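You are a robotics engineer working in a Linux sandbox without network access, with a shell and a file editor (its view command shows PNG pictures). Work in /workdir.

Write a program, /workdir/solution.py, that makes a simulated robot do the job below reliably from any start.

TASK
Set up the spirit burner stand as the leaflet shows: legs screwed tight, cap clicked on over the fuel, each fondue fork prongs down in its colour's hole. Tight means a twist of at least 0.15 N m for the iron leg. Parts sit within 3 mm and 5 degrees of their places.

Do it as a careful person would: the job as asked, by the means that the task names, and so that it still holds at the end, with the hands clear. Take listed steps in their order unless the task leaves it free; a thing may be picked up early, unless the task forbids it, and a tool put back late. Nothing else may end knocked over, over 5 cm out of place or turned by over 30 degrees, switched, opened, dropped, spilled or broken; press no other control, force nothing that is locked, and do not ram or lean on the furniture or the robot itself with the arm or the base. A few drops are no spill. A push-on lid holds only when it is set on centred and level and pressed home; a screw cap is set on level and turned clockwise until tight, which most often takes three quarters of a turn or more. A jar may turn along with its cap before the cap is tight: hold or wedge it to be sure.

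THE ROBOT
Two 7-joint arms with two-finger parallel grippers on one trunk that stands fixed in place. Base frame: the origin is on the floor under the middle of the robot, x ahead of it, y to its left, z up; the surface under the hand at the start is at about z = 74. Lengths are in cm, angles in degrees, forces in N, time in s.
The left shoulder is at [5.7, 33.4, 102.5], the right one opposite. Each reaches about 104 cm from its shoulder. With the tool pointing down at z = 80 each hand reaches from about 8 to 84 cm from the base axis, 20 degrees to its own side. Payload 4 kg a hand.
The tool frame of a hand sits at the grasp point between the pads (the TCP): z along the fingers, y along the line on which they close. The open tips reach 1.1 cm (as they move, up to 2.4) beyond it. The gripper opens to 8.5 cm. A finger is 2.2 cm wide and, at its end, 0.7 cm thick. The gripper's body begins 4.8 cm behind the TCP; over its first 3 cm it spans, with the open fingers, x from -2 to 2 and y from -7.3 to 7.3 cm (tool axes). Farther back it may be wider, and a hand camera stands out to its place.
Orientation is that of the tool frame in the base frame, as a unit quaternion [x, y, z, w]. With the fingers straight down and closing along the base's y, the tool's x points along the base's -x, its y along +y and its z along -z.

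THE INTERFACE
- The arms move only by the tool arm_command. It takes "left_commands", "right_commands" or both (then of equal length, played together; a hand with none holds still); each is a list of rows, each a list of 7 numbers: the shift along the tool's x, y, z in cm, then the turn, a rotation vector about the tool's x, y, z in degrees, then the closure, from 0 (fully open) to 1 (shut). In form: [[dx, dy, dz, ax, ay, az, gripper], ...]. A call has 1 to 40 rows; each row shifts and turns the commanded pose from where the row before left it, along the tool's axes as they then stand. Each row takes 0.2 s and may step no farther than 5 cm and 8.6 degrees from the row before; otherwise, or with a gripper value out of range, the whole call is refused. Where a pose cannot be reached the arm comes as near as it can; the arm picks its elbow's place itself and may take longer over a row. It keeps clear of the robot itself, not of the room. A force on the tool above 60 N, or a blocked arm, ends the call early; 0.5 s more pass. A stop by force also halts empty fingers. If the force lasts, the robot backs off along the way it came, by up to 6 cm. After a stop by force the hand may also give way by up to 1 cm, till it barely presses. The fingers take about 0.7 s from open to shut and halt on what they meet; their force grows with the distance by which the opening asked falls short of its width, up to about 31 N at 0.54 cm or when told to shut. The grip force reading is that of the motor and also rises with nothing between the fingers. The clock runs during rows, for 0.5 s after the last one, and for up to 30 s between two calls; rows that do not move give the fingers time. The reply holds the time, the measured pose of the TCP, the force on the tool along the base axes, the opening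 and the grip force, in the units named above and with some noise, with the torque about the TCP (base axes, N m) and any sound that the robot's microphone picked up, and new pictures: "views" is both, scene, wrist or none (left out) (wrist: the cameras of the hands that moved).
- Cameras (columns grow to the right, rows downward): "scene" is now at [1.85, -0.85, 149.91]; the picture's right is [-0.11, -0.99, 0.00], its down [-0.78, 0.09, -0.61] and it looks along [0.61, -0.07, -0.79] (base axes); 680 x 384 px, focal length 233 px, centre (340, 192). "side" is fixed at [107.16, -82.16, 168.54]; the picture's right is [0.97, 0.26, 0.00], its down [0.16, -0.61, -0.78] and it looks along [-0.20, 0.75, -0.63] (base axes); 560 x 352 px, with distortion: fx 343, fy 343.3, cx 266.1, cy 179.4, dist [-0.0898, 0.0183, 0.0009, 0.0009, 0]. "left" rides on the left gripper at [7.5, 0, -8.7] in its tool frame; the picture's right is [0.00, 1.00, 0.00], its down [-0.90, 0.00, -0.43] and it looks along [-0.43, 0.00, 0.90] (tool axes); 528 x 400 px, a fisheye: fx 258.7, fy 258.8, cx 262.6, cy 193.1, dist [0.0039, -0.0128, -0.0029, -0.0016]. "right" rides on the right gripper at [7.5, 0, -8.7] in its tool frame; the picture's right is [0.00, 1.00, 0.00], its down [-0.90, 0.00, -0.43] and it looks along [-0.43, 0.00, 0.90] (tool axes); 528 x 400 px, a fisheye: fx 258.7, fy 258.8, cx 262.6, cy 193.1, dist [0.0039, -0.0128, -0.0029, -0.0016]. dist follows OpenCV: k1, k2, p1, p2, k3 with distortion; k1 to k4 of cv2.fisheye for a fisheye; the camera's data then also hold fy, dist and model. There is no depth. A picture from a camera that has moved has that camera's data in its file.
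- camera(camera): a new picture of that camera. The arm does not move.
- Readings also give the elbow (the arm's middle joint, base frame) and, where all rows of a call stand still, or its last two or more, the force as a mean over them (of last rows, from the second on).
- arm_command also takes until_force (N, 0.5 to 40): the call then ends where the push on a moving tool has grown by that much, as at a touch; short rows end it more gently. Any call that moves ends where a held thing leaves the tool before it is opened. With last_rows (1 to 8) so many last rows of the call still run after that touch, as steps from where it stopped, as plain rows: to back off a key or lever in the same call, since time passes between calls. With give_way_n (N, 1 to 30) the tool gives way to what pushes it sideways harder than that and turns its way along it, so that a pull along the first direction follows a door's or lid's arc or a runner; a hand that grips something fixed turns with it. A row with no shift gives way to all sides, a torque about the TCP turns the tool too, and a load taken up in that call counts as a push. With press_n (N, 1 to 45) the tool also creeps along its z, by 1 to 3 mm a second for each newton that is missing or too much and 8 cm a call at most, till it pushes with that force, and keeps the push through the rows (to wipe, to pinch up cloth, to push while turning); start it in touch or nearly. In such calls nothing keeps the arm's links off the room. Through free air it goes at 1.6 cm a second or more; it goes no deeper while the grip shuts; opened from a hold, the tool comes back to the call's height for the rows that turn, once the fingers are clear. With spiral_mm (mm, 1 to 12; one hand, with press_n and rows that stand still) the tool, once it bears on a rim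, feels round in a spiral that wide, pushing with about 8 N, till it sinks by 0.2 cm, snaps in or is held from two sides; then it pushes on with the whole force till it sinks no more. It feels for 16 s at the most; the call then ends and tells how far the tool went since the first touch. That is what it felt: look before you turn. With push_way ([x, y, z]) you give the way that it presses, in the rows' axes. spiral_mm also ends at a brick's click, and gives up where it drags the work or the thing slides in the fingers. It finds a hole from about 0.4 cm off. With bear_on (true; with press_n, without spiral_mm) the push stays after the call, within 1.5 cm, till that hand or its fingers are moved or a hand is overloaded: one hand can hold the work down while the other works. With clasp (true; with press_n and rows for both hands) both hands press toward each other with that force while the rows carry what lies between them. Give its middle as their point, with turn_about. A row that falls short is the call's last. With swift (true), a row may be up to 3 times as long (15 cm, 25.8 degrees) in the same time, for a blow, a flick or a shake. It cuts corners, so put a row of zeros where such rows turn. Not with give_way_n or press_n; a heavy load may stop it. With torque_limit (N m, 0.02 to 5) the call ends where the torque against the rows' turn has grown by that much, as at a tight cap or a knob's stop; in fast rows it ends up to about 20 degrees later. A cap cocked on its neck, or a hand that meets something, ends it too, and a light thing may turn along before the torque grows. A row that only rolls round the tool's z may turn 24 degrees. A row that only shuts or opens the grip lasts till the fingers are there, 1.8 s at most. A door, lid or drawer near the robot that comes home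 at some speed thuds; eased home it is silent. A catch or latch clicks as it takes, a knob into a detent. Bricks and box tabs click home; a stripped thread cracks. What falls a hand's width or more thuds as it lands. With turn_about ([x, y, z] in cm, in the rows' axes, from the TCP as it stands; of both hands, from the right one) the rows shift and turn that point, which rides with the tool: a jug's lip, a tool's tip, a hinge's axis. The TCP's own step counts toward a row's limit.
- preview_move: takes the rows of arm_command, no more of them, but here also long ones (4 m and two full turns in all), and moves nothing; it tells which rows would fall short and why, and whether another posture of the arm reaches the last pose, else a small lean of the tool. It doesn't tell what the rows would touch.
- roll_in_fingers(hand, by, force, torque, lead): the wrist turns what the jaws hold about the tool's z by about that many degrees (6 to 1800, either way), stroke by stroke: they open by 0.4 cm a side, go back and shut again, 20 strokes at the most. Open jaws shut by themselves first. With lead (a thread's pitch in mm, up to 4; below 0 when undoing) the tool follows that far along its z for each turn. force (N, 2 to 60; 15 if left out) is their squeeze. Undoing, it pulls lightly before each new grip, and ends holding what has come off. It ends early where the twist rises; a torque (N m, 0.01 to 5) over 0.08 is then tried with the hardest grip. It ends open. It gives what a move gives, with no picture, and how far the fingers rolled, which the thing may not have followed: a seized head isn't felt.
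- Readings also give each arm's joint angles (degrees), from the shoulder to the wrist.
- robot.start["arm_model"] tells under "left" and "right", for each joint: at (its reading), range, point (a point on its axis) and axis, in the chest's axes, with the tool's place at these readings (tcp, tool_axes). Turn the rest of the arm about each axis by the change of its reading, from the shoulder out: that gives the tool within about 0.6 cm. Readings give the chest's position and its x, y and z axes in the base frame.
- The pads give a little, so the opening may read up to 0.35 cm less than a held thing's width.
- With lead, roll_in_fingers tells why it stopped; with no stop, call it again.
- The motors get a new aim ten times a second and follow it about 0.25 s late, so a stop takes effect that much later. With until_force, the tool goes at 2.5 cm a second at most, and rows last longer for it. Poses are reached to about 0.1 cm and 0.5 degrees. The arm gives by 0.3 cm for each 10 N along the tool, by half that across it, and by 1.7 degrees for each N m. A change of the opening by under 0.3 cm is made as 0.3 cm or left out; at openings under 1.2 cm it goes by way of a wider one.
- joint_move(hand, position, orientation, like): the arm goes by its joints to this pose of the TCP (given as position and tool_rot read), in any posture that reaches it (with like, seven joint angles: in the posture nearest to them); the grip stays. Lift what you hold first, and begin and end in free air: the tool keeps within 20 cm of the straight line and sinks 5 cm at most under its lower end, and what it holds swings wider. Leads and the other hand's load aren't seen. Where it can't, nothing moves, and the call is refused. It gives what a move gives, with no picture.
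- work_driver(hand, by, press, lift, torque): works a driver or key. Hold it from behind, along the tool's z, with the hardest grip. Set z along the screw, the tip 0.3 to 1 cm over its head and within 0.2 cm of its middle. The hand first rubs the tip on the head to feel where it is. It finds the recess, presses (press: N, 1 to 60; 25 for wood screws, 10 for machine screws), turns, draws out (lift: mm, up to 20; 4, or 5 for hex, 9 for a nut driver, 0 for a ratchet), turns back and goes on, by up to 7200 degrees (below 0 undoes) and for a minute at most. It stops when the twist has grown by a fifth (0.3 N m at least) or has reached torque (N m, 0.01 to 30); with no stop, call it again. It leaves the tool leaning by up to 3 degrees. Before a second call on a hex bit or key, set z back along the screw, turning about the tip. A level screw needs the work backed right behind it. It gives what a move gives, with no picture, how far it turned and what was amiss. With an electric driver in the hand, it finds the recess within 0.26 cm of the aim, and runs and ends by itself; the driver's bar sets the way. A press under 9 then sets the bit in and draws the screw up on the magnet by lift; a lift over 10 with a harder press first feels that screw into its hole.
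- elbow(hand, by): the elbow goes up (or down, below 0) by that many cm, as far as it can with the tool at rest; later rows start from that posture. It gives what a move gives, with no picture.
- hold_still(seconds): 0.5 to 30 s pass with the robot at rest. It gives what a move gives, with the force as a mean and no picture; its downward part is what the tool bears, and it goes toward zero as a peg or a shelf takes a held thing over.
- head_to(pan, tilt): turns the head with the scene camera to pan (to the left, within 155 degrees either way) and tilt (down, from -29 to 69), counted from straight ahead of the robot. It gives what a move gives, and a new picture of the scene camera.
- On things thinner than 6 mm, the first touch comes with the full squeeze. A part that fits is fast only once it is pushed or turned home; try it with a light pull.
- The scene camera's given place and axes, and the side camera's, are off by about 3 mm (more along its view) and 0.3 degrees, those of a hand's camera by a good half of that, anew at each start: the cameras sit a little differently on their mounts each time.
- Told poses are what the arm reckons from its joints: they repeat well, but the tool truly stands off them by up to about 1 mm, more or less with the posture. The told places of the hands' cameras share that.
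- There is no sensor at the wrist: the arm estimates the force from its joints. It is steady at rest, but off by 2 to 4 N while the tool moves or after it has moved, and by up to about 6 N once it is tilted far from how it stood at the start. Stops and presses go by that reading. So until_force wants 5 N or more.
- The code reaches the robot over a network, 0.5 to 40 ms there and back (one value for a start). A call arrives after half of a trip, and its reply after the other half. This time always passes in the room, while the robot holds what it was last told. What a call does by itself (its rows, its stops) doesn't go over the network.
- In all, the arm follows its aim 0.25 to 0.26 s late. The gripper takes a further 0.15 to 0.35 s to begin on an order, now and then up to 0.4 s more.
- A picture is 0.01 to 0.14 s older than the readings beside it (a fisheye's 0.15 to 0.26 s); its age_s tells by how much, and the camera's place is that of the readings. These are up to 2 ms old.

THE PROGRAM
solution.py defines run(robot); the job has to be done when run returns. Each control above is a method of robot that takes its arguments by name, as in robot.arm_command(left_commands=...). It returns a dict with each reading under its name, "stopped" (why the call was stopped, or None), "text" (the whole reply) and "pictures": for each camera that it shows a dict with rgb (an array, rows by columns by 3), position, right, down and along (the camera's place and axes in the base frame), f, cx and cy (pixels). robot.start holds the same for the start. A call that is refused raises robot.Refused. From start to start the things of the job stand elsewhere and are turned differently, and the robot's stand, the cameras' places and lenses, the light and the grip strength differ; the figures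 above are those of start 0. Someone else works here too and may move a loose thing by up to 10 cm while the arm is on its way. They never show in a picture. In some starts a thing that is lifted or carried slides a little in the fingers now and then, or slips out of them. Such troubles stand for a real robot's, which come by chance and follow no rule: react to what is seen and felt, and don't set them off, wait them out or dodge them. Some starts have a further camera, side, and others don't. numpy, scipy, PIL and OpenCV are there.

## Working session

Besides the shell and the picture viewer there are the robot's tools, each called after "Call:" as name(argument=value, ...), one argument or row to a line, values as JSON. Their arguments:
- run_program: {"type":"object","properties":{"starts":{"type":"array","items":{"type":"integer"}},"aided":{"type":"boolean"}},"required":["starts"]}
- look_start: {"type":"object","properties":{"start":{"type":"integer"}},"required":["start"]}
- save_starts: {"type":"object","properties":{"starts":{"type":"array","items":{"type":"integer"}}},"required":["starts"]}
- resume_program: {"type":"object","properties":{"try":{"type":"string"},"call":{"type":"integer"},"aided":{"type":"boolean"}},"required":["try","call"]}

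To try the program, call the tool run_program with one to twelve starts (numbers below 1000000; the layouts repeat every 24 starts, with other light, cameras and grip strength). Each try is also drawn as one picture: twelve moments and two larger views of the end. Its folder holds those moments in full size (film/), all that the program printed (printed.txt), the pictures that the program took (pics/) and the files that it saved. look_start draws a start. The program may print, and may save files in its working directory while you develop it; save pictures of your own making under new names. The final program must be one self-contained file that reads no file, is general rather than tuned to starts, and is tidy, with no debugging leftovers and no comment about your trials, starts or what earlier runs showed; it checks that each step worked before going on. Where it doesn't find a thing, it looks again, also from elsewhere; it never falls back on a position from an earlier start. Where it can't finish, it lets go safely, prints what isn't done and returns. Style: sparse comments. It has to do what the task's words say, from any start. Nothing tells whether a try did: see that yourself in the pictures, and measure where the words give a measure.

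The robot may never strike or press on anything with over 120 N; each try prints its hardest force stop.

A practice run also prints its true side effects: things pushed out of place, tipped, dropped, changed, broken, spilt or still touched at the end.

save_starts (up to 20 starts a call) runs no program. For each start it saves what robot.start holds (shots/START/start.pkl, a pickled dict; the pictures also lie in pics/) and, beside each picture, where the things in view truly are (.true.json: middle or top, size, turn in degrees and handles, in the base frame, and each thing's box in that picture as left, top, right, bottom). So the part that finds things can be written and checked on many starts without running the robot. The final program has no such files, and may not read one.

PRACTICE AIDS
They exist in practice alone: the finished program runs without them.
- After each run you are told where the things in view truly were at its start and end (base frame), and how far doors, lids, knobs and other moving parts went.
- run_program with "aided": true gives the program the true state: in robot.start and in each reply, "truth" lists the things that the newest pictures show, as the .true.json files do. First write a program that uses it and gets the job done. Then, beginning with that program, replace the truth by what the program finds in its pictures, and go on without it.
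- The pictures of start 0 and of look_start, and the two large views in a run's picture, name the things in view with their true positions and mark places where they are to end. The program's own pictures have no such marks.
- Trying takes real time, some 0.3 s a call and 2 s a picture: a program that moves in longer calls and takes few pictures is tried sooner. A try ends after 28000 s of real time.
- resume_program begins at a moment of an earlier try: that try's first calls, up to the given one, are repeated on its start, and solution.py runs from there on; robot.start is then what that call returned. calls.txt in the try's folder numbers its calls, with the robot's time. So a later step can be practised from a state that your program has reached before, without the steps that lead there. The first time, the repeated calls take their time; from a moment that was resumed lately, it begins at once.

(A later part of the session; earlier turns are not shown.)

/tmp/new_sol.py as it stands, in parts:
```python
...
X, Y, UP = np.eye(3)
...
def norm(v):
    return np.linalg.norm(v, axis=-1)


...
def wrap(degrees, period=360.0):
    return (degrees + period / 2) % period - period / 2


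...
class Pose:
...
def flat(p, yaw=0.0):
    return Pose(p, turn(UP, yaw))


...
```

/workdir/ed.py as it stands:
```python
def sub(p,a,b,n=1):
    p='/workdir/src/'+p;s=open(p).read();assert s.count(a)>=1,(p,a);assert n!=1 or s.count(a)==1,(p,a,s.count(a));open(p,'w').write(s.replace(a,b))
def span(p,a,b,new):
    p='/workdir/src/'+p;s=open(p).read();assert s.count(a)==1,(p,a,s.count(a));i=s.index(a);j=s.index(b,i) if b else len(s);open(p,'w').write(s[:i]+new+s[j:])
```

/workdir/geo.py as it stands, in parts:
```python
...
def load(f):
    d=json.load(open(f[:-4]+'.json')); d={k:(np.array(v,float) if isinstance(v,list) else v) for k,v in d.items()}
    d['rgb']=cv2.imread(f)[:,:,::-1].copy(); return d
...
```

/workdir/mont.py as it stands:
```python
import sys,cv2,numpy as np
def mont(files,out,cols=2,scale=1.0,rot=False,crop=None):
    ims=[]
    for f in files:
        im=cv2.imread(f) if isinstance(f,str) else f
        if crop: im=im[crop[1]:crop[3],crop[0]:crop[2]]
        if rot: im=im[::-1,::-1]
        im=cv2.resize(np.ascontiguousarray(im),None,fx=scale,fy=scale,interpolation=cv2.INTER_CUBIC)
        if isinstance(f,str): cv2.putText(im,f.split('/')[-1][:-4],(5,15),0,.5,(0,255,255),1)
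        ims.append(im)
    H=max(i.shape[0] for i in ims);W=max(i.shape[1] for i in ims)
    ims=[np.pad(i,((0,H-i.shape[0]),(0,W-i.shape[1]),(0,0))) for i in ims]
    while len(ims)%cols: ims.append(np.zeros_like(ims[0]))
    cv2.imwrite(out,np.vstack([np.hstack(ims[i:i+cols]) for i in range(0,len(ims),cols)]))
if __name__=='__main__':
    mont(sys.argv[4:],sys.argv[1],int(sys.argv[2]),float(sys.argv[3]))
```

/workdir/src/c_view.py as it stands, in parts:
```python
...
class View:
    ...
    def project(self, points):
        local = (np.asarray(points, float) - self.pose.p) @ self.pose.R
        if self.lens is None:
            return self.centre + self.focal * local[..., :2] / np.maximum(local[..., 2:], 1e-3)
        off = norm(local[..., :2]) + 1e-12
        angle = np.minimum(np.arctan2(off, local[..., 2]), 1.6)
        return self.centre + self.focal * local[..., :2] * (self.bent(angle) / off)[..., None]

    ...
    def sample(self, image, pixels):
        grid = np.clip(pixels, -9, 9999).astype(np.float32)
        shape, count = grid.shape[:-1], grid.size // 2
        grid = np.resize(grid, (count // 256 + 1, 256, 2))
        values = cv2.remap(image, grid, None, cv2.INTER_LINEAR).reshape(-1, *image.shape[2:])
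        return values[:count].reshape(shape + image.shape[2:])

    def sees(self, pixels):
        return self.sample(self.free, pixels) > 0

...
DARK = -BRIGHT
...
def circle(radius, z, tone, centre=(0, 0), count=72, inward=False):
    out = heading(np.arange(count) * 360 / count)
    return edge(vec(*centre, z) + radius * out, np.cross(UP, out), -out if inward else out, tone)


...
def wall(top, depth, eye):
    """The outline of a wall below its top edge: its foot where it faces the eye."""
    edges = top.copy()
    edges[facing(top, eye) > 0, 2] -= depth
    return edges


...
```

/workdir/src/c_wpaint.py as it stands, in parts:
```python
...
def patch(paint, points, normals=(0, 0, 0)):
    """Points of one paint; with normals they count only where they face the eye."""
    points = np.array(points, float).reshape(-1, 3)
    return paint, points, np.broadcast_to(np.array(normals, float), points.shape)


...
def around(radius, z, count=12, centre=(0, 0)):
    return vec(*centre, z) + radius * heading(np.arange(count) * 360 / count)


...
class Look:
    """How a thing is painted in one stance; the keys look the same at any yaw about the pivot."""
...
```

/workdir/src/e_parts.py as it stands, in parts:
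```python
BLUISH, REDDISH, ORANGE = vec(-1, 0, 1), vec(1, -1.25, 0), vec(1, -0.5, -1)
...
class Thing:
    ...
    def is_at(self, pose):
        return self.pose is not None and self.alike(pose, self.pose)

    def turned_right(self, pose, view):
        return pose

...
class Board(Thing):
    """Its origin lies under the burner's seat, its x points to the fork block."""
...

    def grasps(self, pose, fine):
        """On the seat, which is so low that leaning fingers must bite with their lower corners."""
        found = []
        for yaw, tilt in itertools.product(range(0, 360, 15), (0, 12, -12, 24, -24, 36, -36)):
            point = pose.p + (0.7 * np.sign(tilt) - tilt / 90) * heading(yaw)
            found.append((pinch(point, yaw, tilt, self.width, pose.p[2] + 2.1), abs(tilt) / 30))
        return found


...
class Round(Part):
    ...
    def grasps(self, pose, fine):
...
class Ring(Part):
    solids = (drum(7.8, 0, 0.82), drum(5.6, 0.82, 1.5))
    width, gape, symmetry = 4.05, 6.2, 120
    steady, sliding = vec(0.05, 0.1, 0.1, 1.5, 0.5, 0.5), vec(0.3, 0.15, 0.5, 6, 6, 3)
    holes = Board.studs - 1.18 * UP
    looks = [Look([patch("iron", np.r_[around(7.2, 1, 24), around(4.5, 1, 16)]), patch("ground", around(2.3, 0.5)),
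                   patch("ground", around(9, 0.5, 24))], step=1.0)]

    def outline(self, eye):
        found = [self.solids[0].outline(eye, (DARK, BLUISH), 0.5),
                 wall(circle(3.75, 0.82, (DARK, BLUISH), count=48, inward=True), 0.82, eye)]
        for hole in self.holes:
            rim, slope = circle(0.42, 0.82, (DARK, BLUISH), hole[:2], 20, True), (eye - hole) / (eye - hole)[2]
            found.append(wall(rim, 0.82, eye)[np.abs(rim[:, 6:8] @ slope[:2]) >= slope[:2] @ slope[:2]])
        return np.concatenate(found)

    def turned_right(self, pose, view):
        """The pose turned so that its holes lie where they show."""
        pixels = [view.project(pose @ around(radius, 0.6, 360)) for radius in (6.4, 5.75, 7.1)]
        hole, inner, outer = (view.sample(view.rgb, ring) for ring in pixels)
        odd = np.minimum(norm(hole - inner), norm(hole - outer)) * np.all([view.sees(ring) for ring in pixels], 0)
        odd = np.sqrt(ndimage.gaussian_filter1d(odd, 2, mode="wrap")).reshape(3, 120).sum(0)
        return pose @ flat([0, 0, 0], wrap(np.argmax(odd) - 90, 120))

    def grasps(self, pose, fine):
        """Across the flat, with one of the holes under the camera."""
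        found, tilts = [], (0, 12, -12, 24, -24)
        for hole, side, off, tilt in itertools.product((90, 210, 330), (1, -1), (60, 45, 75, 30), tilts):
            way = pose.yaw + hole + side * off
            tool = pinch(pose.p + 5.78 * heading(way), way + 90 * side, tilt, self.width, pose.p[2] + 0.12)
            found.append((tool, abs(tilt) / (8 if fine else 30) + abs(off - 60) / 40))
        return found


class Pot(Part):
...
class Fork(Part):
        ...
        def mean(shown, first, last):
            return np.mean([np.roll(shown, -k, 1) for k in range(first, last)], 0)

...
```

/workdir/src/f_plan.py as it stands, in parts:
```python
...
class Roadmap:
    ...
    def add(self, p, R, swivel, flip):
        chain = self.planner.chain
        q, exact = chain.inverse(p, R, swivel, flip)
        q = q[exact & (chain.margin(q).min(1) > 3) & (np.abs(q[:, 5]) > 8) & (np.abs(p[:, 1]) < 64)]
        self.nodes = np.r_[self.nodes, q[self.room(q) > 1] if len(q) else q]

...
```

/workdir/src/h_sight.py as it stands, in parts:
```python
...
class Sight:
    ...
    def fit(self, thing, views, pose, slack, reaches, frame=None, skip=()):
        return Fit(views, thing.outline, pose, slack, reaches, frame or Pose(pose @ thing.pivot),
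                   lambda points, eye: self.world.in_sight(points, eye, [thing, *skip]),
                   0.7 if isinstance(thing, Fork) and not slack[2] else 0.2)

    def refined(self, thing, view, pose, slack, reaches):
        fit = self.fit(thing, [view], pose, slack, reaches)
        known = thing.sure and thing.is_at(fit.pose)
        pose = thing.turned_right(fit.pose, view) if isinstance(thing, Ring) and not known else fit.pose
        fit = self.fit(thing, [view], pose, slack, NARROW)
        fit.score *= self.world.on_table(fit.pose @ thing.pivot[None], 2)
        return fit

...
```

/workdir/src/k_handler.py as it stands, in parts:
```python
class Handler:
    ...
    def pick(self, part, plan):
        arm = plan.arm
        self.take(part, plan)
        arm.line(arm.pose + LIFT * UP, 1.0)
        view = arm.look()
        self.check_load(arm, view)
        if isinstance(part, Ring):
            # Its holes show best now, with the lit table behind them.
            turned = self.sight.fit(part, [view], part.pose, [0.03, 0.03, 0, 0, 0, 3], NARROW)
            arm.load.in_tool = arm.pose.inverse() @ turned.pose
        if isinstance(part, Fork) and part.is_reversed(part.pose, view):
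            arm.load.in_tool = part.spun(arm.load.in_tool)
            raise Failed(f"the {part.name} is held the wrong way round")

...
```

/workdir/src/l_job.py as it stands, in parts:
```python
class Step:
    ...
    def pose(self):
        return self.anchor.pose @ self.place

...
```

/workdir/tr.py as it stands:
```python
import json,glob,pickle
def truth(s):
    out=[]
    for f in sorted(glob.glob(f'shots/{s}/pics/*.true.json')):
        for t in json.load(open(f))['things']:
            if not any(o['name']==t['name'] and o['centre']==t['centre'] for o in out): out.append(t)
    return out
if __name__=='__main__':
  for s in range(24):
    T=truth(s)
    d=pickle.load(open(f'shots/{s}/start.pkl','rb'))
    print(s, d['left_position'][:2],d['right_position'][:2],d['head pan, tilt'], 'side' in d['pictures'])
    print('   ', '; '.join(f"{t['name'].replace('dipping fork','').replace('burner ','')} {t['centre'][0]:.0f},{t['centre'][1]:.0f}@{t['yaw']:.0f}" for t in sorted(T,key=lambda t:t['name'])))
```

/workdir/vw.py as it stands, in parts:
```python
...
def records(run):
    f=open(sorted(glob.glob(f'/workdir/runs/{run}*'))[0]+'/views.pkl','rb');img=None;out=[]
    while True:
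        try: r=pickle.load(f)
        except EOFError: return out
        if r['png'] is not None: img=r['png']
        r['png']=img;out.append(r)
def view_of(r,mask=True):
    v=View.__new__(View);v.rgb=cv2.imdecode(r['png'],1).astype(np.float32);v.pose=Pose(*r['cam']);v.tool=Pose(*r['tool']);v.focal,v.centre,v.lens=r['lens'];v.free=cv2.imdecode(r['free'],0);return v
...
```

View /workdir/v/a.png

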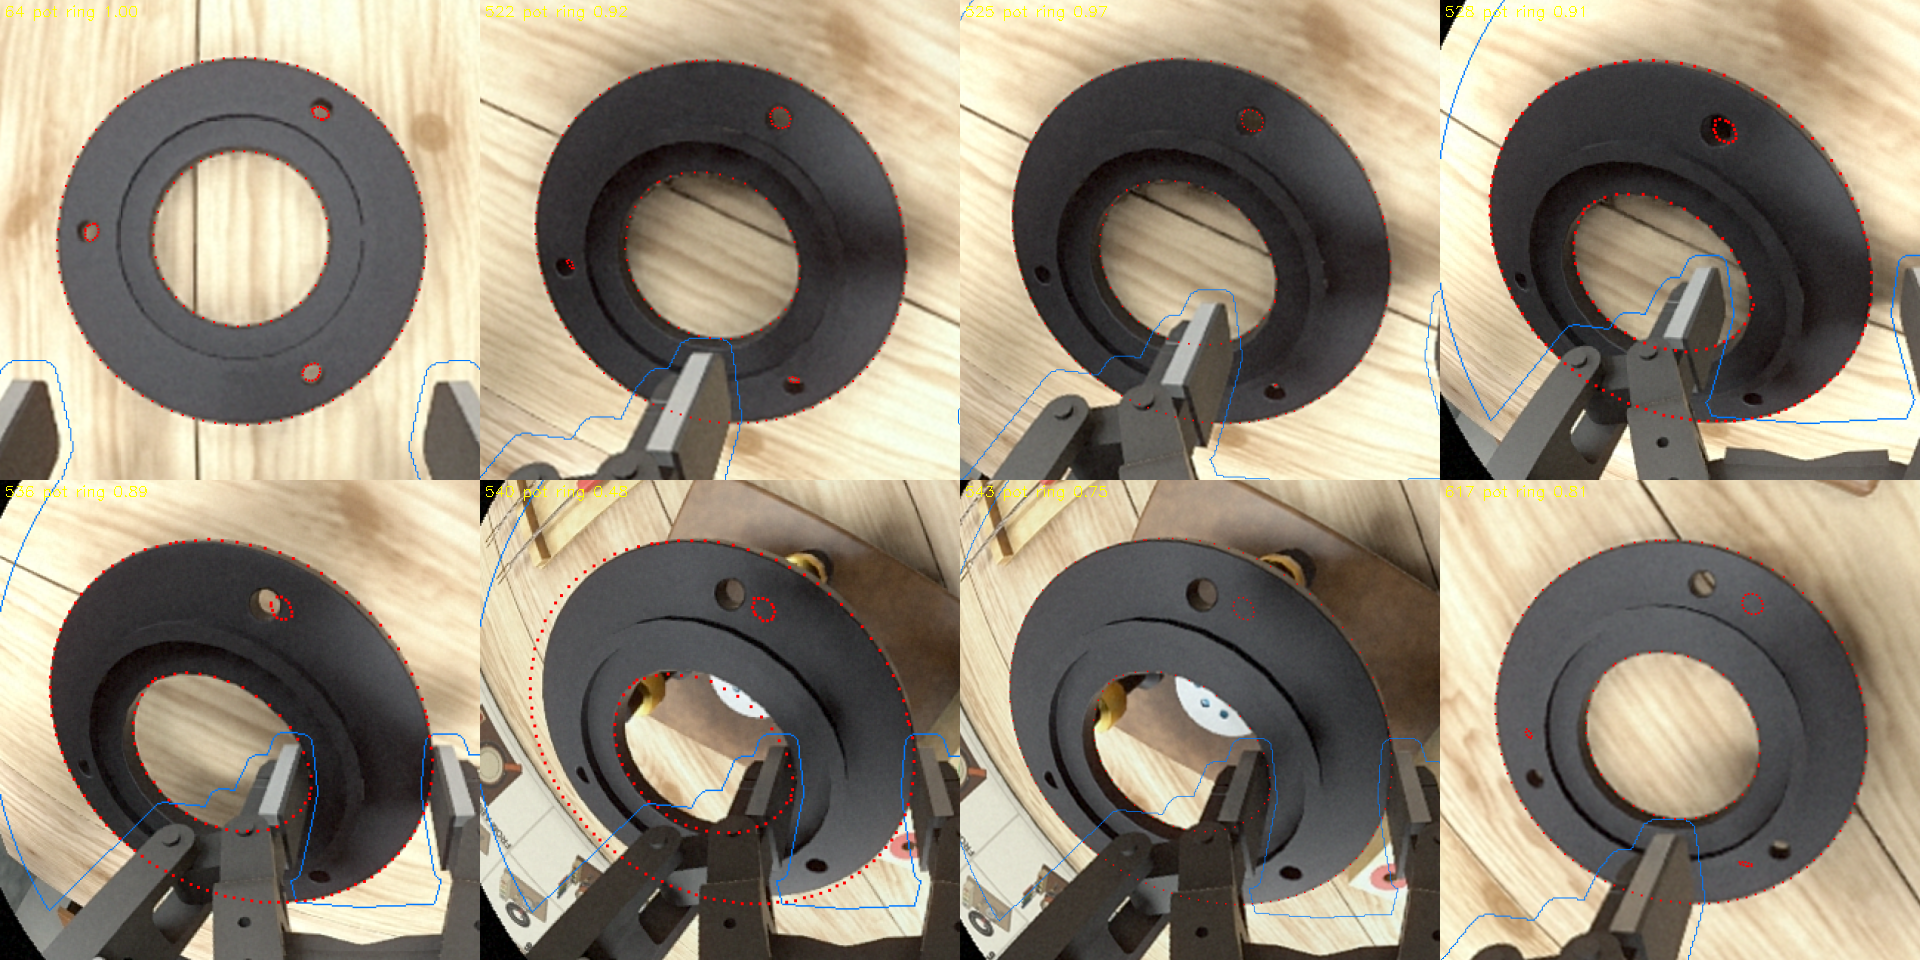

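```bash
cd /workdir && cat dev_log.py | head -120; cat t89.py; ls runs | sed 's/_start.*//' | sort -u | tail -12 | tr '\n' ' '
```

```text
import pickle, sys, time, traceback
np.set_printoptions(precision=2, suppress=True, linewidth=200)
LOG = open("log.txt", "w", buffering=1)
STATE = {}
def log(*a):
    print(f"[{STATE['link'].readings['clock']:.0f}s c{STATE.get('n', 0)}]", *a, file=LOG)
def wrap_method(cls, name, after=None, before=None):
    old = getattr(cls, name)
    def new(self, *a, **k):
        if before: before(self, *a, **k)
        r = old(self, *a, **k)
        if after: after(self, r, *a, **k)
        return r
    setattr(cls, name, new)
def _call(self, r, control, **k):
    STATE["n"] = STATE.get("n", 0) + 1
    if control == "camera": STATE["pic"] = STATE["n"]
    if r.get("heard"): log("  heard", r["heard"], control)
    if r["stopped"] and "until_force" not in k: log("  stopped", control, r["stopped"])
    if "spiral_mm" in k: log("  spiral", [l for l in r["text"].split("\n") if "touch" in l or "sank" in l or "stopped" in l])
    if control == "camera" and "truth" in r: STATE["truth"] = r["truth"]
    if r["stopped"] and "left the tool" in r["stopped"]: STATE["watch"] = [a.load.part.name for a in STATE["job"].arms if a.load]
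    if STATE.get("watch") and k.get("camera") == "scene" and "truth" in r:
        log("  LANDED", [(t["name"], t["centre"], t["tilt"]) for t in r["truth"] if STATE["watch"][0].split()[0 if "fork" in STATE["watch"][0] or "leg" in STATE["watch"][0] else -1] in t["name"]]); STATE["watch"] = None
    if control == "roll_in_fingers":
        log("  roll", r[k["hand"] + "_position"], [l for l in r["text"].split("\n") if not l.startswith(("left", "right", "chest", "head p", "clock", "truth"))][:6])
wrap_method(Link, "call", _call)
_swing = Arm.swing
def swing(self, q):
    try: return _swing(self, q)
    except Failed as e:
        log("  SWING", e, self.joints, q, self.pose.p, self.planner.pose(q).p); raise
Arm.swing = swing
def _fit(self, f, thing, views, pose, slack, reaches, frame=None, skip=()):
    if frame is not None and slack[3] != 3 or skip:
        log("    fit", thing.name, "hand" if frame is not None else "aim", f"{f.score:.2f}/{f.count}", f.pose @ thing.pivot - pose @ thing.pivot, f"{norm(pose.twist_to(f.pose)):.1f}deg")
        keep(thing, views[-1], f, "fit")
wrap_method(Sight, "fit", _fit)
KEEP = open("views.pkl", "wb")
def keep(thing, v, f, kind):
    pickle.dump(dict(n=STATE["pic"], name=thing.name, kind=kind, cam=(v.pose.p, v.pose.R), tool=(v.tool.p, v.tool.R), pose=(f.pose.p, f.pose.R),
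                     edges=thing.outline(f.pose.inverse() @ v.pose.p)[:, :3].astype(np.float32), found=None, score=f.score, truth=STATE.get("truth"), free=cv2.imencode(".png", v.free)[1],
                     png=cv2.imencode(".png", v.rgb.astype(np.uint8))[1] if STATE.get("kept") != STATE["pic"] else None,
                     lens=(v.focal, v.centre, v.lens), world={t.name: (t.pose.p, t.pose.R) for t in STATE["job"].world.known()}), KEEP)
    STATE["kept"] = STATE["pic"]; KEEP.flush()
for _n in ("leaning", "nearby"): wrap_method(Sight, _n, lambda s, r, *a: setattr(s, "last", r))
def _loc0(self, thing, view, reach=13): STATE["was"] = thing.pose
def _loc(self, ok, thing, view, reach=13):
    f = self.last
    log("  locate", thing.name, ok, f"{f.score:.2f}/{f.count}", "at", f.pose @ thing.pivot, "by", f.pose @ thing.pivot - STATE["was"] @ thing.pivot, f"{norm(STATE['was'].twist_to(f.pose)):.1f}deg")
    keep(thing, view, f, "locate")
wrap_method(Sight, "locate", _loc, _loc0)
wrap_method(Sight, "survey", lambda s, r, v, *a, **k: log("survey unsure:", [(t.name, (t.pose @ t.pivot)[:2].round().tolist()) for t in s.world.things if not t.sure and t.pose is not None and isinstance(t, (Part, Board))], "missing:", [t.name for t in s.world.things if t.pose is None]))
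wrap_method(Sight, "leaflet_in", lambda s, r, v: log("leaflet", round(r[0], 2), r[1].p[:2], round(r[1].yaw)))
wrap_method(Handler, "grasp", lambda s, r, part, plan: log("  grasped", plan.arm.opening), lambda s, part, plan: log("grasp", part.name, plan.arm.hand, f"cost {plan.cost:.1f} tilt {between((part.pose @ plan.grip).z, -UP):.0f}", "to", plan.goal.p))
wrap_method(Handler, "lower", lambda s, r, arm, pose, entry: log(f"  LOWERED {arm.load.part.name} {r:.2f}", "off", (arm.load.part.pose.p - pose.p)[:2], "F", arm.read("force")))
wrap_method(Job, "fasten", lambda s, r, step: log("DONE", step.part.name, step.part.home.p, f"{step.part.home.yaw:.1f} lean {between(step.part.home.z, UP):.1f}"))
def _print(*a):
    log("!!", *a); _p(*a)
    e = sys.exc_info()[1]
    if e is not None and not isinstance(e, Failed): log(traceback.format_exc()); _p("BUG", traceback.format_exc()[-500:])
_p, print_ = print, _print
def run(robot):
    if RESUME: robot.start.setdefault("arm_model", RESUME["model"])
    job = STATE["job"] = Job(robot); STATE["link"] = job.link
    job.steps = job.steps[:STEPS]
    globals()["print"] = lambda *a, **k: _p(*a, **k) if k else _print(*a)
    t = time.process_time()
    if RESUME:
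        for th in job.world.things:
            if th.name in RESUME["world"]: th.pose, th.sure = Pose(*map(np.array, RESUME["world"][th.name])), True
        done = RESUME["done"]
        for st in job.steps[:done]: st.part.home = job.world.board.pose.inverse() @ st.part.pose
        job.steps = job.steps[done:]
        STATE["n"] = 0; job.link.readings["arm_model"] = RESUME["model"]
    try: job.run()
    except Exception: print(traceback.format_exc()[-1200:])
    _p(f"end {job.link.readings['clock']:.0f} s, cpu {time.process_time() - t:.0f} s, calls {STATE['n']}")
from vw import *
for pat in sys.argv[1:]:
  for d in sorted(glob.glob(f'runs/{pat}*')):
    out=[]
    try: R=records(d[5:])
    except Exception: continue
    for r in R:
        if r['kind']=='locate' and r['name']=='caquelon' and r['score']>0.5:
            T=[t for t in r['truth'] or [] if 'caq' in t['name']]
            v=view_of(r);q=Pose(*r['pose']);yaw=T[0]['yaw'] if T else q.yaw;res=[]
            for off in (0,140):
                w,p=world_of(r);S=Sight(w);p.pose=q@flat([0,0,0],yaw-q.yaw+off)
                res.append(f"{wrap(p.pose.yaw-yaw):.0f}" if S.locate(p,v,0) else 'F')
            out.append('/'.join(res).replace('-0','0'))
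    if out: print(d[5:8],d[-3:],' '.join(out),flush=True)
042 043 044 045 046 047 048 049 050 051 052 053 
```

```bash
cd /workdir && cat src/c_view.py
```

```text
MOUNT = Pose([7.505, 0, -8.74], np.array([[0, 1, 0], [-0.9028, 0, -0.43], [-0.43, 0, 0.9028]]).T)
MOUNT.R = Rotation.from_matrix(MOUNT.R).as_matrix()


def finger_tip(opening):
    """How far the finger tips reach beyond the TCP."""
    return np.interp(opening, [0, 1.7, 3.4, 5.1, 6.8, 8.5], [2.42, 2.42, 2.3, 2.06, 1.67, 1.1])


def box_edges(low, high, count=7):
    grid = np.array(list(itertools.product(np.linspace(0, 1, count), repeat=3)))
    grid = grid[((grid == 0) | (grid == 1)).sum(1) >= 2]
    return np.array(low) + grid * (np.array(high) - np.array(low))


class View:
    """One picture with its camera's geometry; a hand's view knows the tool's pose too."""

    def __init__(self, picture, mount=MOUNT, opening=None):
        self.rgb = np.asarray(picture["rgb"], np.float32)[..., :3]
        axes = np.array([picture["right"], picture["down"], picture["along"]], float).T
        self.pose = Pose(picture["position"], Rotation.from_matrix(axes).as_matrix())
        self.focal = vec(picture["f"], picture.get("fy", picture["f"]))
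        self.centre = vec(picture["cx"], picture["cy"])
        self.lens = picture["dist"] if picture.get("model") == "fisheye" else None
        self.free = np.zeros(self.rgb.shape[:2], np.uint8)
        self.free[2:-2, 2:-2] = 1
        self.tool = None
        if self.lens is not None:
            rows, columns = np.indices(self.free.shape)
            self.free[np.hypot(columns - self.centre[0], rows - self.centre[1]) > 262] = 0
            self.tool = self.pose @ MOUNT.inverse()
            self.pose = self.tool @ mount
            if opening is not None:
                self.hide_gripper(opening)

    def bent(self, angle):
        return angle * np.polyval([*self.lens[::-1], 1], angle * angle)

    def project(self, points):
        local = (np.asarray(points, float) - self.pose.p) @ self.pose.R
        if self.lens is None:
            return self.centre + self.focal * local[..., :2] / np.maximum(local[..., 2:], 1e-3)
        off = norm(local[..., :2]) + 1e-12
        angle = np.minimum(np.arctan2(off, local[..., 2]), 1.6)
        return self.centre + self.focal * local[..., :2] * (self.bent(angle) / off)[..., None]

    def rays(self, pixels):
        off = (np.asarray(pixels, float) - self.centre) / self.focal
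        if self.lens is None:
            return unit(np.concatenate([off, np.ones_like(off[..., :1])], -1)) @ self.pose.R.T
        angle = radius = norm(off)[..., None] + 1e-9
        for _ in range(8):
            angle = angle * radius / self.bent(angle)
        return np.concatenate([off / radius * np.sin(angle), np.cos(angle)], -1) @ self.pose.R.T

    def sample(self, image, pixels):
        grid = np.clip(pixels, -9, 9999).astype(np.float32)
        shape, count = grid.shape[:-1], grid.size // 2
        grid = np.resize(grid, (count // 256 + 1, 256, 2))
        values = cv2.remap(image, grid, None, cv2.INTER_LINEAR).reshape(-1, *image.shape[2:])
        return values[:count].reshape(shape + image.shape[2:])

    def sees(self, pixels):
        return self.sample(self.free, pixels) > 0

    def contrast(self, edges, shifts):
        """How much the colours differ across each edge, from 0 to 1, for each of the shifts."""
        pixels = [self.project(edges[:, :3] + side * edges[:, 6:9] + shifts[:, None]) for side in (-0.16, 0.16)]
        inside, outside = (self.sample(self.rgb, side) for side in pixels)
        step = np.tanh(8 * norm(inside - outside) / ((inside + outside).mean(-1) + 50))
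        return np.where(self.sees(pixels[0]) & self.sees(pixels[1]), step, 0.3)

    def hide(self, points, border=3):
        hull = cv2.convexHull(np.round(self.project(points)).astype(np.int32).clip(-3000, 3000))
        cv2.fillConvexPoly(self.free, hull, 0)
        cv2.polylines(self.free, [hull], True, 0, 2 * border + 1)

    def hide_gripper(self, opening):
        half, tip = opening / 2, finger_tip(opening)
        root = box_edges([-1.95, 0.6, -8], [1.95, 2.0, -7.5])
        knuckle = box_edges([-1.95, half + 0.3, tip - 5.2], [1.95, half + 1.4, tip - 4.1])
        link = box_edges([-1.4, half + 1, tip - 5.6], [1.4, half + 3.2, tip - 4.2])
        parts = (box_edges([-1.1, half, tip - 3.8], [1.1, half + 0.8, tip]),
                 box_edges([-0.7, half + 0.5, tip - 4.5], [0.8, half + 1.5, tip - 0.9]),
                 np.r_[root, knuckle], np.r_[root + [0, 4.5, 0], link], np.r_[root, link],
                 box_edges([-1.7, 0, -8], [1.7, 2.6, -4.8]))
        for part, side in itertools.product(parts, (1, -1)):
            self.hide(self.tool @ (part * [1, side, 1]))


BRIGHT = vec(1, 1, 1) / 3
DARK = -BRIGHT


def edge(points, tangent, outward, tone):
    """Edge samples, one row each; a tone, or any of up to three, weighs the colours so that the inside is higher."""
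    return np.hstack(np.broadcast_arrays(np.asarray(points, float), tangent, outward, *np.resize(tone, (3, 3))))


def moved(edges, pose):
    return np.c_[pose @ edges[:, :3], edges[:, 3:6] @ pose.R.T, edges[:, 6:9] @ pose.R.T, edges[:, 9:]]


def segment(a, b, outward, tone, spacing=0.4):
    a, b = np.array(a, float), np.array(b, float)
    parts = np.linspace(0, 1, max(2, int(norm(b - a) / spacing) + 1))[:, None]
    return edge(a + parts * (b - a), unit(b - a), outward, tone)


def circle(radius, z, tone, centre=(0, 0), count=72, inward=False):
    out = heading(np.arange(count) * 360 / count)
    return edge(vec(*centre, z) + radius * out, np.cross(UP, out), -out if inward else out, tone)


def facing(edges, eye):
    """The cosine between each edge's outward way and the way to the eye."""
    return (unit(eye - edges[:, :3]) * edges[:, 6:9]).sum(1)


def wall(top, depth, eye):
    """The outline of a wall below its top edge: its foot where it faces the eye."""
    edges = top.copy()
    edges[facing(top, eye) > 0, 2] -= depth
    return edges


def wire(a, b, width, eye, spacing=0.3):
    """A thin shiny line, lighter or darker than what is behind it; it has no tone."""
    return segment(a, b, width * unit(np.cross(np.subtract(b, a), eye - np.array(a))), (0, 0, 0), spacing)


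def edge_profiles(view, edges, pose, reach):
    """How sharply the tone falls outward across each edge, within reach pixels of it."""
    points = pose @ edges[:, :3]
    pixels = view.project(points)
    along = unit(view.project(points + 0.01 * edges[:, 3:6] @ pose.R.T) - pixels)
    normal = along[:, ::-1] * [1, -1]
    out = 100 * (normal * (view.project(points + 0.01 * edges[:, 6:9] @ pose.R.T) - pixels)).sum(1)
    normal *= np.where(out < 0, -1, 1)[:, None]
    steps = np.arange(-reach - 3, reach + 3.1, 0.5)
    track = pixels[:, None] + steps[:, None] * normal[:, None]

    def across(track, along):
        return sum(view.sample(view.rgb, track + k * along[:, None]) for k in (-1, 0, 1)) / 3

    colours = across(track, along)
    tones = colours @ edges[:, 9:18].reshape(-1, 3, 3).transpose(0, 2, 1)
    fall = -5 * ndimage.gaussian_filter1d(tones, 1.6, axis=1, order=1, mode="nearest").min(2)
    thin = np.flatnonzero(~edges[:, 9:12].any(1))
    if len(thin):
        aside = (np.maximum(np.abs(out[thin]), 1.6)[:, None] * normal[thin])[:, None]
        left, right = (across(track[thin] + k * aside, along[thin]) for k in (1, -1))
        odd = np.minimum(norm(colours[thin] - left), norm(colours[thin] - right)) - norm(left - right) / 2
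        width = np.clip(np.median(np.abs(out[thin])) * 0.6, 1, 5)
        fall[thin] = ndimage.gaussian_filter1d(np.maximum(odd, 0), width, axis=1, mode="nearest")
    level = ndimage.uniform_filter1d(colours.mean(2), 11, axis=1)
    fall = fall / (level + 25) * view.sees(track)
    return pixels, normal, steps[6:-6], fall[:, 6:-6], view.sees(pixels)


def nudged(pose, x, frame):
    """The pose shifted (cm) and turned (degrees) along the axes of a frame and about its origin."""
    return pose.about(frame.p, Rotation.from_rotvec(frame.R @ x[3:6], degrees=True).as_matrix()) + frame.R @ x[:3]


class Fit:
    """Moves a model until its edges lie on those in the views.

    Slack is the spread allowed in the frame, fringe that of the pixels by which all edges show too far out.
    """

    def __init__(self, views, outline, pose, slack, reaches, frame, in_sight=None, fringe=0.2):
        spread = np.maximum(np.r_[slack, fringe], 1e-5)
        x = np.zeros(7)
        self.pose = pose
        for reach in reaches:
            rows = [self.measure(view, outline, pose, x, frame, reach, in_sight) for view in views]
            J, miss, weight = (np.concatenate(part) for part in zip(*rows))
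            self.count = len(miss)
            if self.count < 12:
                self.score = 0.0
                return
            step = np.zeros(7)
            for scale in np.geomspace(max(reach / 2, 0.6), max(reach / 6, 0.45), 7):
                w = weight / (1 + ((miss - J @ step) / scale) ** 2) ** 2
                H = J.T @ (J * w[:, None]) + np.diag(spread ** -2.0)
                step = np.linalg.solve(H, J.T @ (w * miss) - x / spread ** 2)
            x = x + step
            found = (np.abs(miss - J @ step) < 1.0) & (weight > 0.15)
            self.pose, self.score = nudged(pose, x, frame), found.mean()

    @property
    def matched(self):
        return self.score * self.count

    @property
    def merit(self):
        """The edges found less those missed."""
        return 2 * self.matched - self.count

    @staticmethod
    def measure(view, outline, start, x, frame, reach, in_sight):
        pose = nudged(start, x, frame)
        edges = outline(pose.inverse() @ view.pose.p)
        pixels, normal, steps, fall, seen = edge_profiles(view, edges, pose, reach)
        if in_sight is not None:
            seen &= in_sight(pose @ edges[:, :3], view.pose.p)
        peaks = np.where((fall[:, 1:-1] >= fall[:, :-2]) & (fall[:, 1:-1] > fall[:, 2:]), fall[:, 1:-1], 0)
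        best = 1 + np.argmax(peaks / (1 + (steps[1:-1] / reach) ** 2), 1)
        row = np.arange(len(edges))
        a, b, c = fall[row, best - 1], fall[row, best], fall[row, best + 1]
        miss = steps[best] + np.clip(0.25 * (a - c) / np.minimum(a - 2 * b + c, -1e-9), -0.3, 0.3) - x[6]
        strength = np.maximum(peaks[row, best - 1], 0)
        J = [((view.project(nudged(start, x + 0.01 * d, frame) @ edges[:, :3]) - pixels) * normal).sum(1) * 100
             for d in np.eye(7)[:6]]
        weight = strength ** 2 / (strength ** 2 + 0.1 ** 2)
        return np.c_[np.array(J).T, np.ones(len(edges))][seen], miss[seen], weight[seen]
```

```bash
cd /workdir && cat lib.py | head -30; cat > t90.py <<'E'
from vw import *
import pickle
out=[]
for d in sorted(glob.glob('runs/04[5-9]*')+glob.glob('runs/05*')):
    try: R=records(d[5:])
    except Exception: continue
    seen=set()
    for r in R[::-1]:
        if r['name']=='pot ring' and r['n'] not in seen and r['score']>0.5:
            T=[t for t in r.get('truth') or [] if 'ring' in t['name']]
            if not T: continue
            seen.add(r['n'])
            out.append(dict(run=d[5:],n=r['n'],kind=r['kind'],cam=r['cam'],tool=r['tool'],pose=r['pose'],png=r['png'],free=r['free'],lens=r['lens'],T=T[0],score=r['score']))
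print(len(out),out[0]['T'])
pickle.dump(out,open('/tmp/rings.pkl','wb'))
E
PYTHONPATH=. python t90.py; ls -la /tmp/rings.pkl
```

```text
import glob,pickle,json,time,sys,os
for _f in sorted(glob.glob('/workdir/src/[a-y]_*.py')): exec(compile(open(_f).read(),_f,'exec'))
np.set_printoptions(precision=3,suppress=True,linewidth=170)
from mont import mont
from tr import truth
def start(s): return pickle.load(open(f'/workdir/shots/{s}/start.pkl','rb'))
def loadpic(f):
    d=json.load(open(f[:-4]+'.json')); d={k:(np.array(v,float) if isinstance(v,list) else v) for k,v in d.items()}
    d['rgb']=cv2.imread(f)[:,:,::-1].copy(); return d
def show(view,pts=(),S=2,gain=1.0,crop=None,cols=((0,0,255),(0,255,0),(255,0,0),(255,0,255))):
    im=(255*(np.clip(view.rgb,0,255)/255)**(1/gain)).astype(np.uint8)[:,:,::-1]
    im=cv2.resize(im,None,fx=S,fy=S,interpolation=cv2.INTER_CUBIC)
    for k,P in enumerate(pts):
        for u in (view.project(P) if np.shape(P)[-1]==3 else np.array(P)):
            x,y=np.round((u+.5)*S-.5).astype(int)
            if 0<=x<im.shape[1]-1 and 0<=y<im.shape[0]-1: im[y:y+(2 if S>2 else 1),x:x+(2 if S>2 else 1)]=cols[k%4]
    if crop is not None:
        c,r=crop;x,y=np.clip(np.array(c)-r,0,None).astype(int)*S;im=im[y:y+2*r*S,x:x+2*r*S]
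    return im
def true_pose(t):
    c=np.array(t['centre'],float);n=t['name'];yaw=t['yaw']
    if n=='fondue board': return flat(at_height(c,t['foot_top_z'][0]),yaw)@Pose([-3.75,0,0])
    if 'dipping' in n:
        if t['tilt']>45: return lying(c+11*heading(yaw+90),yaw-90)
        return flat(c-11*UP,yaw)
    if n=='iron leg':
        if t['tilt']>45: return lying(c-4.7*heading(yaw),yaw)
        return flat(c-4.7*UP,yaw)
    if n=='fork rest': return flat(at_height(c,74),yaw+90)
    if 'leaflet' in n: return flat(at_height(c,74),yaw-90)@Pose([9.65,0,0])Traceback (most recent call last):
  File "/workdir/t90.py", line 1, in <module>
    from vw import *
  File "/workdir/vw.py", line 1, in <module>
    from lib import *
  File "/workdir/lib.py", line 2, in <module>
    for _f in sorted(glob.glob('/workdir/src/[a-y]_*.py')): exec(compile(open(_f).read(),_f,'exec'))
                                                            ~~~~^^^^^^^^^^^^^^^^^^^^^^^^^^^^^^^^^^^^
  File "/workdir/src/a_base.py", line 6, in <module>
    import cv2
ModuleNotFoundError: No module named 'cv2'
ls: cannot access '/tmp/rings.pkl': No such file or directory
```

```bash
cd /workdir && echo $PYTHONPATH; python t90.py; ls -la /tmp/rings.pkl
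```

```text
325 {'name': 'pot ring', 'centre': [79.4, -40.6, 74.7], 'size': [15.6, 15.6, 1.5], 'yaw': -67.0, 'tilt': 0, 'foot_top_z': [74.0, 75.5]}
-rw-r--r-- 1 agent agent 117420718 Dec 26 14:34 /tmp/rings.pkl
```

```bash
cd /workdir && cat > t91.py <<'E'
from vw import *
D=pickle.load(open('/tmp/rings.pkl','rb'))
def holes_in(pose, view):
    radii=np.arange(-8,9)*0.1
    points=pose@np.array([around(6.4+r,0.82,720) for r in radii])
    pixels=view.project(points)
    strip,seen=view.sample(view.rgb,pixels),view.sees(pixels).all(0)
    plain=ndimage.median_filter(strip,(1,61,1),mode='wrap')
    odd=np.tanh(8*norm(strip-plain)/(plain.mean(2)+25))
    away=np.hypot(radii[:,None],np.arange(-15,16)*6.4*np.pi/360)
    disc,border=away<0.45,(away>0.5)&(away<0.8)
    match=ndimage.correlate(odd,disc/disc.sum()-border/border.sum(),mode='wrap')[8]
    sight=view.pose.p-points[8]
    weight=ndimage.minimum_filter1d(seen,21,mode='wrap')*(sight@pose.z)**2/norm(sight)**4
    weight=weight/weight.max()
    m=(match*weight).reshape(3,240).sum(0)/np.maximum(weight.reshape(3,240).sum(0),0.5)
    m=ndimage.gaussian_filter1d(m,1.5,mode='wrap')
    k=np.argmax(m)
    a,b,c=m[k-1],m[k],m[(k+1)%240]
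    far=np.abs(wrap((np.arange(240)-k)/2,120))>8
    return wrap((k+0.5*(a-c)/(a-2*b+c))/2-90,120),b,m[far].max()
rows=[]
for r in D:
    v=view_of(r);p=Pose(*r['pose']);T=r['T']
    if T['tilt']>8: continue
    y,b,s=holes_in(p,v)
    state='hand' if r['kind']=='fit' else 'table' if p.p[2]<80 else 'pins'
    old=wrap(Ring('x').turned_right(p,v).yaw-T['yaw'],120)
    rows.append((state,r['run'],r['n'],wrap(p.yaw-T['yaw'],120),wrap(p.yaw+y-T['yaw'],120),old,b,s))
for st in ('table','hand','pins'):
    A=np.array([x[3:] for x in rows if x[0]==st])
    print(st,len(A),'logged',np.percentile(np.abs(A[:,0]),[50,90,100]),'new',np.percentile(np.abs(A[:,1]),[50,90,100]),'old',np.percentile(np.abs(A[:,2]),[50,90,100]),'plain',np.percentile(A[:,3],[0,5,50]),'second',np.percentile(A[:,4],[50,95,100]))
    print([ (x[1][:3]+x[1][-3:],x[2],*np.round(x[3:],2).tolist()) for x in rows if x[0]==st and (abs(x[4])>1.5 or x[6]<0.15)][:14])
E
python t91.py
```

```text
table 130 logged [ 0.4   14.533 17.275] new [0.289 0.585 1.41 ] old [0.497 1.245 2.379] plain [0.254 0.432 0.564] second [0.077 0.217 0.264]
[]
hand 172 logged [ 0.617 17.143 19.051] new [nan nan nan] old [ 1.295 30.016 52.365] plain [nan nan nan] second [nan nan nan]
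[('052179', 553, 0.36, -25.29, 52.36, 0.12, 0.03), ('053186', 1171, -0.16, -48.6, -41.16, 0.01, 0.0)]
pins 23 logged [1.732 2.656 3.936] new [0.289 0.541 0.663] old [2.406 3.52  3.732] plain [0.433 0.46  0.527] second [0.114 0.221 0.246]
[]/workdir/t91.py:15: RuntimeWarning: invalid value encountered in divide
  weight=weight/weight.max()
```

```bash
cd /workdir && cat >> t91.py <<'E'
A=np.array([x[3:] for x in rows if x[0]=='hand' and np.isfinite(x[4])])
print(len(A),np.percentile(np.abs(A[:,1]),[50,90,95,98,100]),np.percentile(A[:,3],[0,2,5,10,50]),np.percentile(A[:,4],[50,95,100]))
print([ (x[1][:3]+x[1][-3:],x[2],*np.round(x[3:],2).tolist()) for x in rows if x[0]=='hand' and (abs(x[4])>0.9 or x[6]<0.3 or not np.isfinite(x[4]))][:24])
E
python t91.py 2>/dev/null | tail -2
```

```text
138 [ 0.312  0.761  0.926  1.074 48.6  ] [0.012 0.351 0.399 0.414 0.484] [0.203 0.326 0.411]
[('052171', 553, 0.72, nan, 30.72, nan, nan), ('052171', 550, 0.78, nan, 30.78, nan, nan), ('052173', 686, 0.42, nan, 30.42, nan, nan), ('052173', 683, 0.42, nan, 30.42, nan, nan), ('052173', 635, -1.11, -1.26, -1.11, 0.47, 0.27), ('052174', 592, 0.22, nan, 30.22, nan, nan), ('052174', 589, 0.21, nan, -2.79, nan, nan), ('052174', 544, -0.79, -0.97, -0.79, 0.41, 0.25), ('052175', 623, -0.62, nan, 29.38, nan, nan), ('052175', 620, -0.63, nan, 29.37, nan, nan), ('052176', 567, -0.31, nan, 29.69, nan, nan), ('052176', 564, -0.32, nan, -29.32, nan, nan), ('052177', 614, 0.02, nan, 30.02, nan, nan), ('052178', 615, 0.8, nan, 30.8, nan, nan), ('052178', 612, 0.85, nan, 41.85, nan, nan), ('052178', 542, -0.06, 1.01, 1.94, 0.49, 0.15), ('052179', 556, 0.34, nan, 30.34, nan, nan), ('052179', 553, 0.36, -25.29, 52.36, 0.12, 0.03), ('053169', 549, -0.17, nan, 29.83, nan, nan), ('053169', 546, -0.16, nan, 29.84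, nan, nan), ('053171', 498, 0.77, nan, 30.77, nan, nan), ('053171', 495, 0.77, nan, -26.23, nan, nan), ('053180', 571, -0.23, nan, 29.77, nan, nan), ('053180', 568, -0.24, nan, -34.24, nan, nan)]
```

```bash
cd /workdir && cp -r src /tmp/src_053 && cat > e1.py <<'E'
from ed import *
span('e_parts.py','''    holes = Board.studs - 1.18 * UP
''','''    def grasps(self, pose, fine):
        """Across the flat''','''    looks = [Look([patch("iron", np.r_[around(7.2, 1, 24), around(4.5, 1, 16)]), patch("ground", around(2.3, 0.5)),
                   patch("ground", around(9, 0.5, 24))], step=1.0)]
    track = np.array([around(6.4 + off, 0.82, 720) for off in np.arange(-8, 9) * 0.1])

    def outline(self, eye):
        return np.r_[self.solids[0].outline(eye, (DARK, BLUISH), 0.5),
                     wall(circle(3.75, 0.82, (DARK, BLUISH), count=48, inward=True), 0.82, eye)]

    def turned_right(self, pose, view):
        """The pose turned so that its holes lie where they show, lighter or darker than the iron."""
        pixels, sight = view.project(pose @ self.track), view.pose.p - pose @ self.track[8]
        strip = view.sample(view.rgb, pixels)
        iron = ndimage.median_filter(strip, (1, 61, 1), mode="wrap")
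        odd = np.tanh(8 * norm(strip - iron) / (iron.mean(2) + 25))
        away = norm(self.track[:, :31] - self.track[8, 15])
        hole, border = away < 0.45, np.abs(away - 0.65) < 0.15
        match = ndimage.correlate(odd, hole / hole.sum() - border / border.sum(), mode="wrap")[8]
        seen = ndimage.minimum_filter1d(view.sees(pixels).all(0), 21, mode="wrap")
        size = (seen * (sight @ pose.z) ** 2 / norm(sight) ** 4).reshape(3, 240) + 1e-9
        plain = (match.reshape(3, 240) * size).sum(0) / np.maximum(size.sum(0), max(size.max() / 2, 1e-4))
        if plain.max() < 0.22:
            return pose
        near = np.argmax(plain) + np.arange(-4, 5)
        return pose @ flat([0, 0, 0], wrap(np.average(near, weights=np.exp(20 * plain[near % 240])) / 2 - 90, 120))

    def trued(self, pose, view, pads):
        return self.turned_right(pose, view)

''')
sub('h_sight.py','''        known = thing.sure and thing.is_at(fit.pose)
        pose = thing.turned_right(fit.pose, view) if isinstance(thing, Ring) and not known else fit.pose
''','''        pose = thing.turned_right(fit.pose, view) if isinstance(thing, Ring) else fit.pose
''')
span('k_handler.py','''        if isinstance(part, Ring):
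''','''        if isinstance(part, Fork) and part.is_reversed''','')
E
cat ed.py; python e1.py; diff /tmp/src_053/k_handler.py src/k_handler.py; cat > t92.py <<'E'
from vw import *
D=pickle.load(open('/tmp/rings.pkl','rb'));rows=[];g=Ring('x');t=time.time()
for r in D:
    v=view_of(r);p=Pose(*r['pose']);T=r['T']
    if T['tilt']>8: continue
    p=p@flat([0,0,0],wrap(T['yaw']-p.yaw,120)+20)
    state='hand' if r['kind']=='fit' else 'table' if p.p[2]<80 else 'pins'
    rows.append((state,r['run'],r['n'],wrap(g.turned_right(p,v).yaw-T['yaw'],120)))
print((time.time()-t)/len(D))
for st in ('table','hand','pins'):
    A=np.array([x[3] for x in rows if x[0]==st]);k=np.abs(A-20)<0.3
    print(st,len(A),'unchanged',k.sum(),np.percentile(np.abs(A[~k]),[50,90,98,100]),A[~k].mean(), [x[1:3] for x in rows if x[0]==st and abs(x[3]-20)<.3][:4])
E
python t92.py
```

```text
def sub(p,a,b,n=1):
    p='/workdir/src/'+p;s=open(p).read();assert s.count(a)>=1,(p,a);assert n!=1 or s.count(a)==1,(p,a,s.count(a));open(p,'w').write(s.replace(a,b))
def span(p,a,b,new):
    p='/workdir/src/'+p;s=open(p).read();assert s.count(a)==1,(p,a,s.count(a));i=s.index(a);j=s.index(b,i) if b else len(s);open(p,'w').write(s[:i]+new+s[j:])
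52,55d51
<         if isinstance(part, Ring):
<             # Its holes show best now, with the lit table behind them.
<             turned = self.sight.fit(part, [view], part.pose, [0.03, 0.03, 0, 0, 0, 3], NARROW)
<             arm.load.in_tool = arm.pose.inverse() @ turned.pose
0.04871120672959548
table 130 unchanged 0 [0.285 0.566 0.805 1.519] 0.04014014119642194 []
hand 172 unchanged 36 [0.312 0.737 1.024 1.142] 0.157545779739513 [('052_start171', 553), ('052_start171', 550), ('052_start173', 686), ('052_start173', 683)]
pins 23 unchanged 0 [0.313 0.542 0.604 0.645] 0.04694836406202819 []
```

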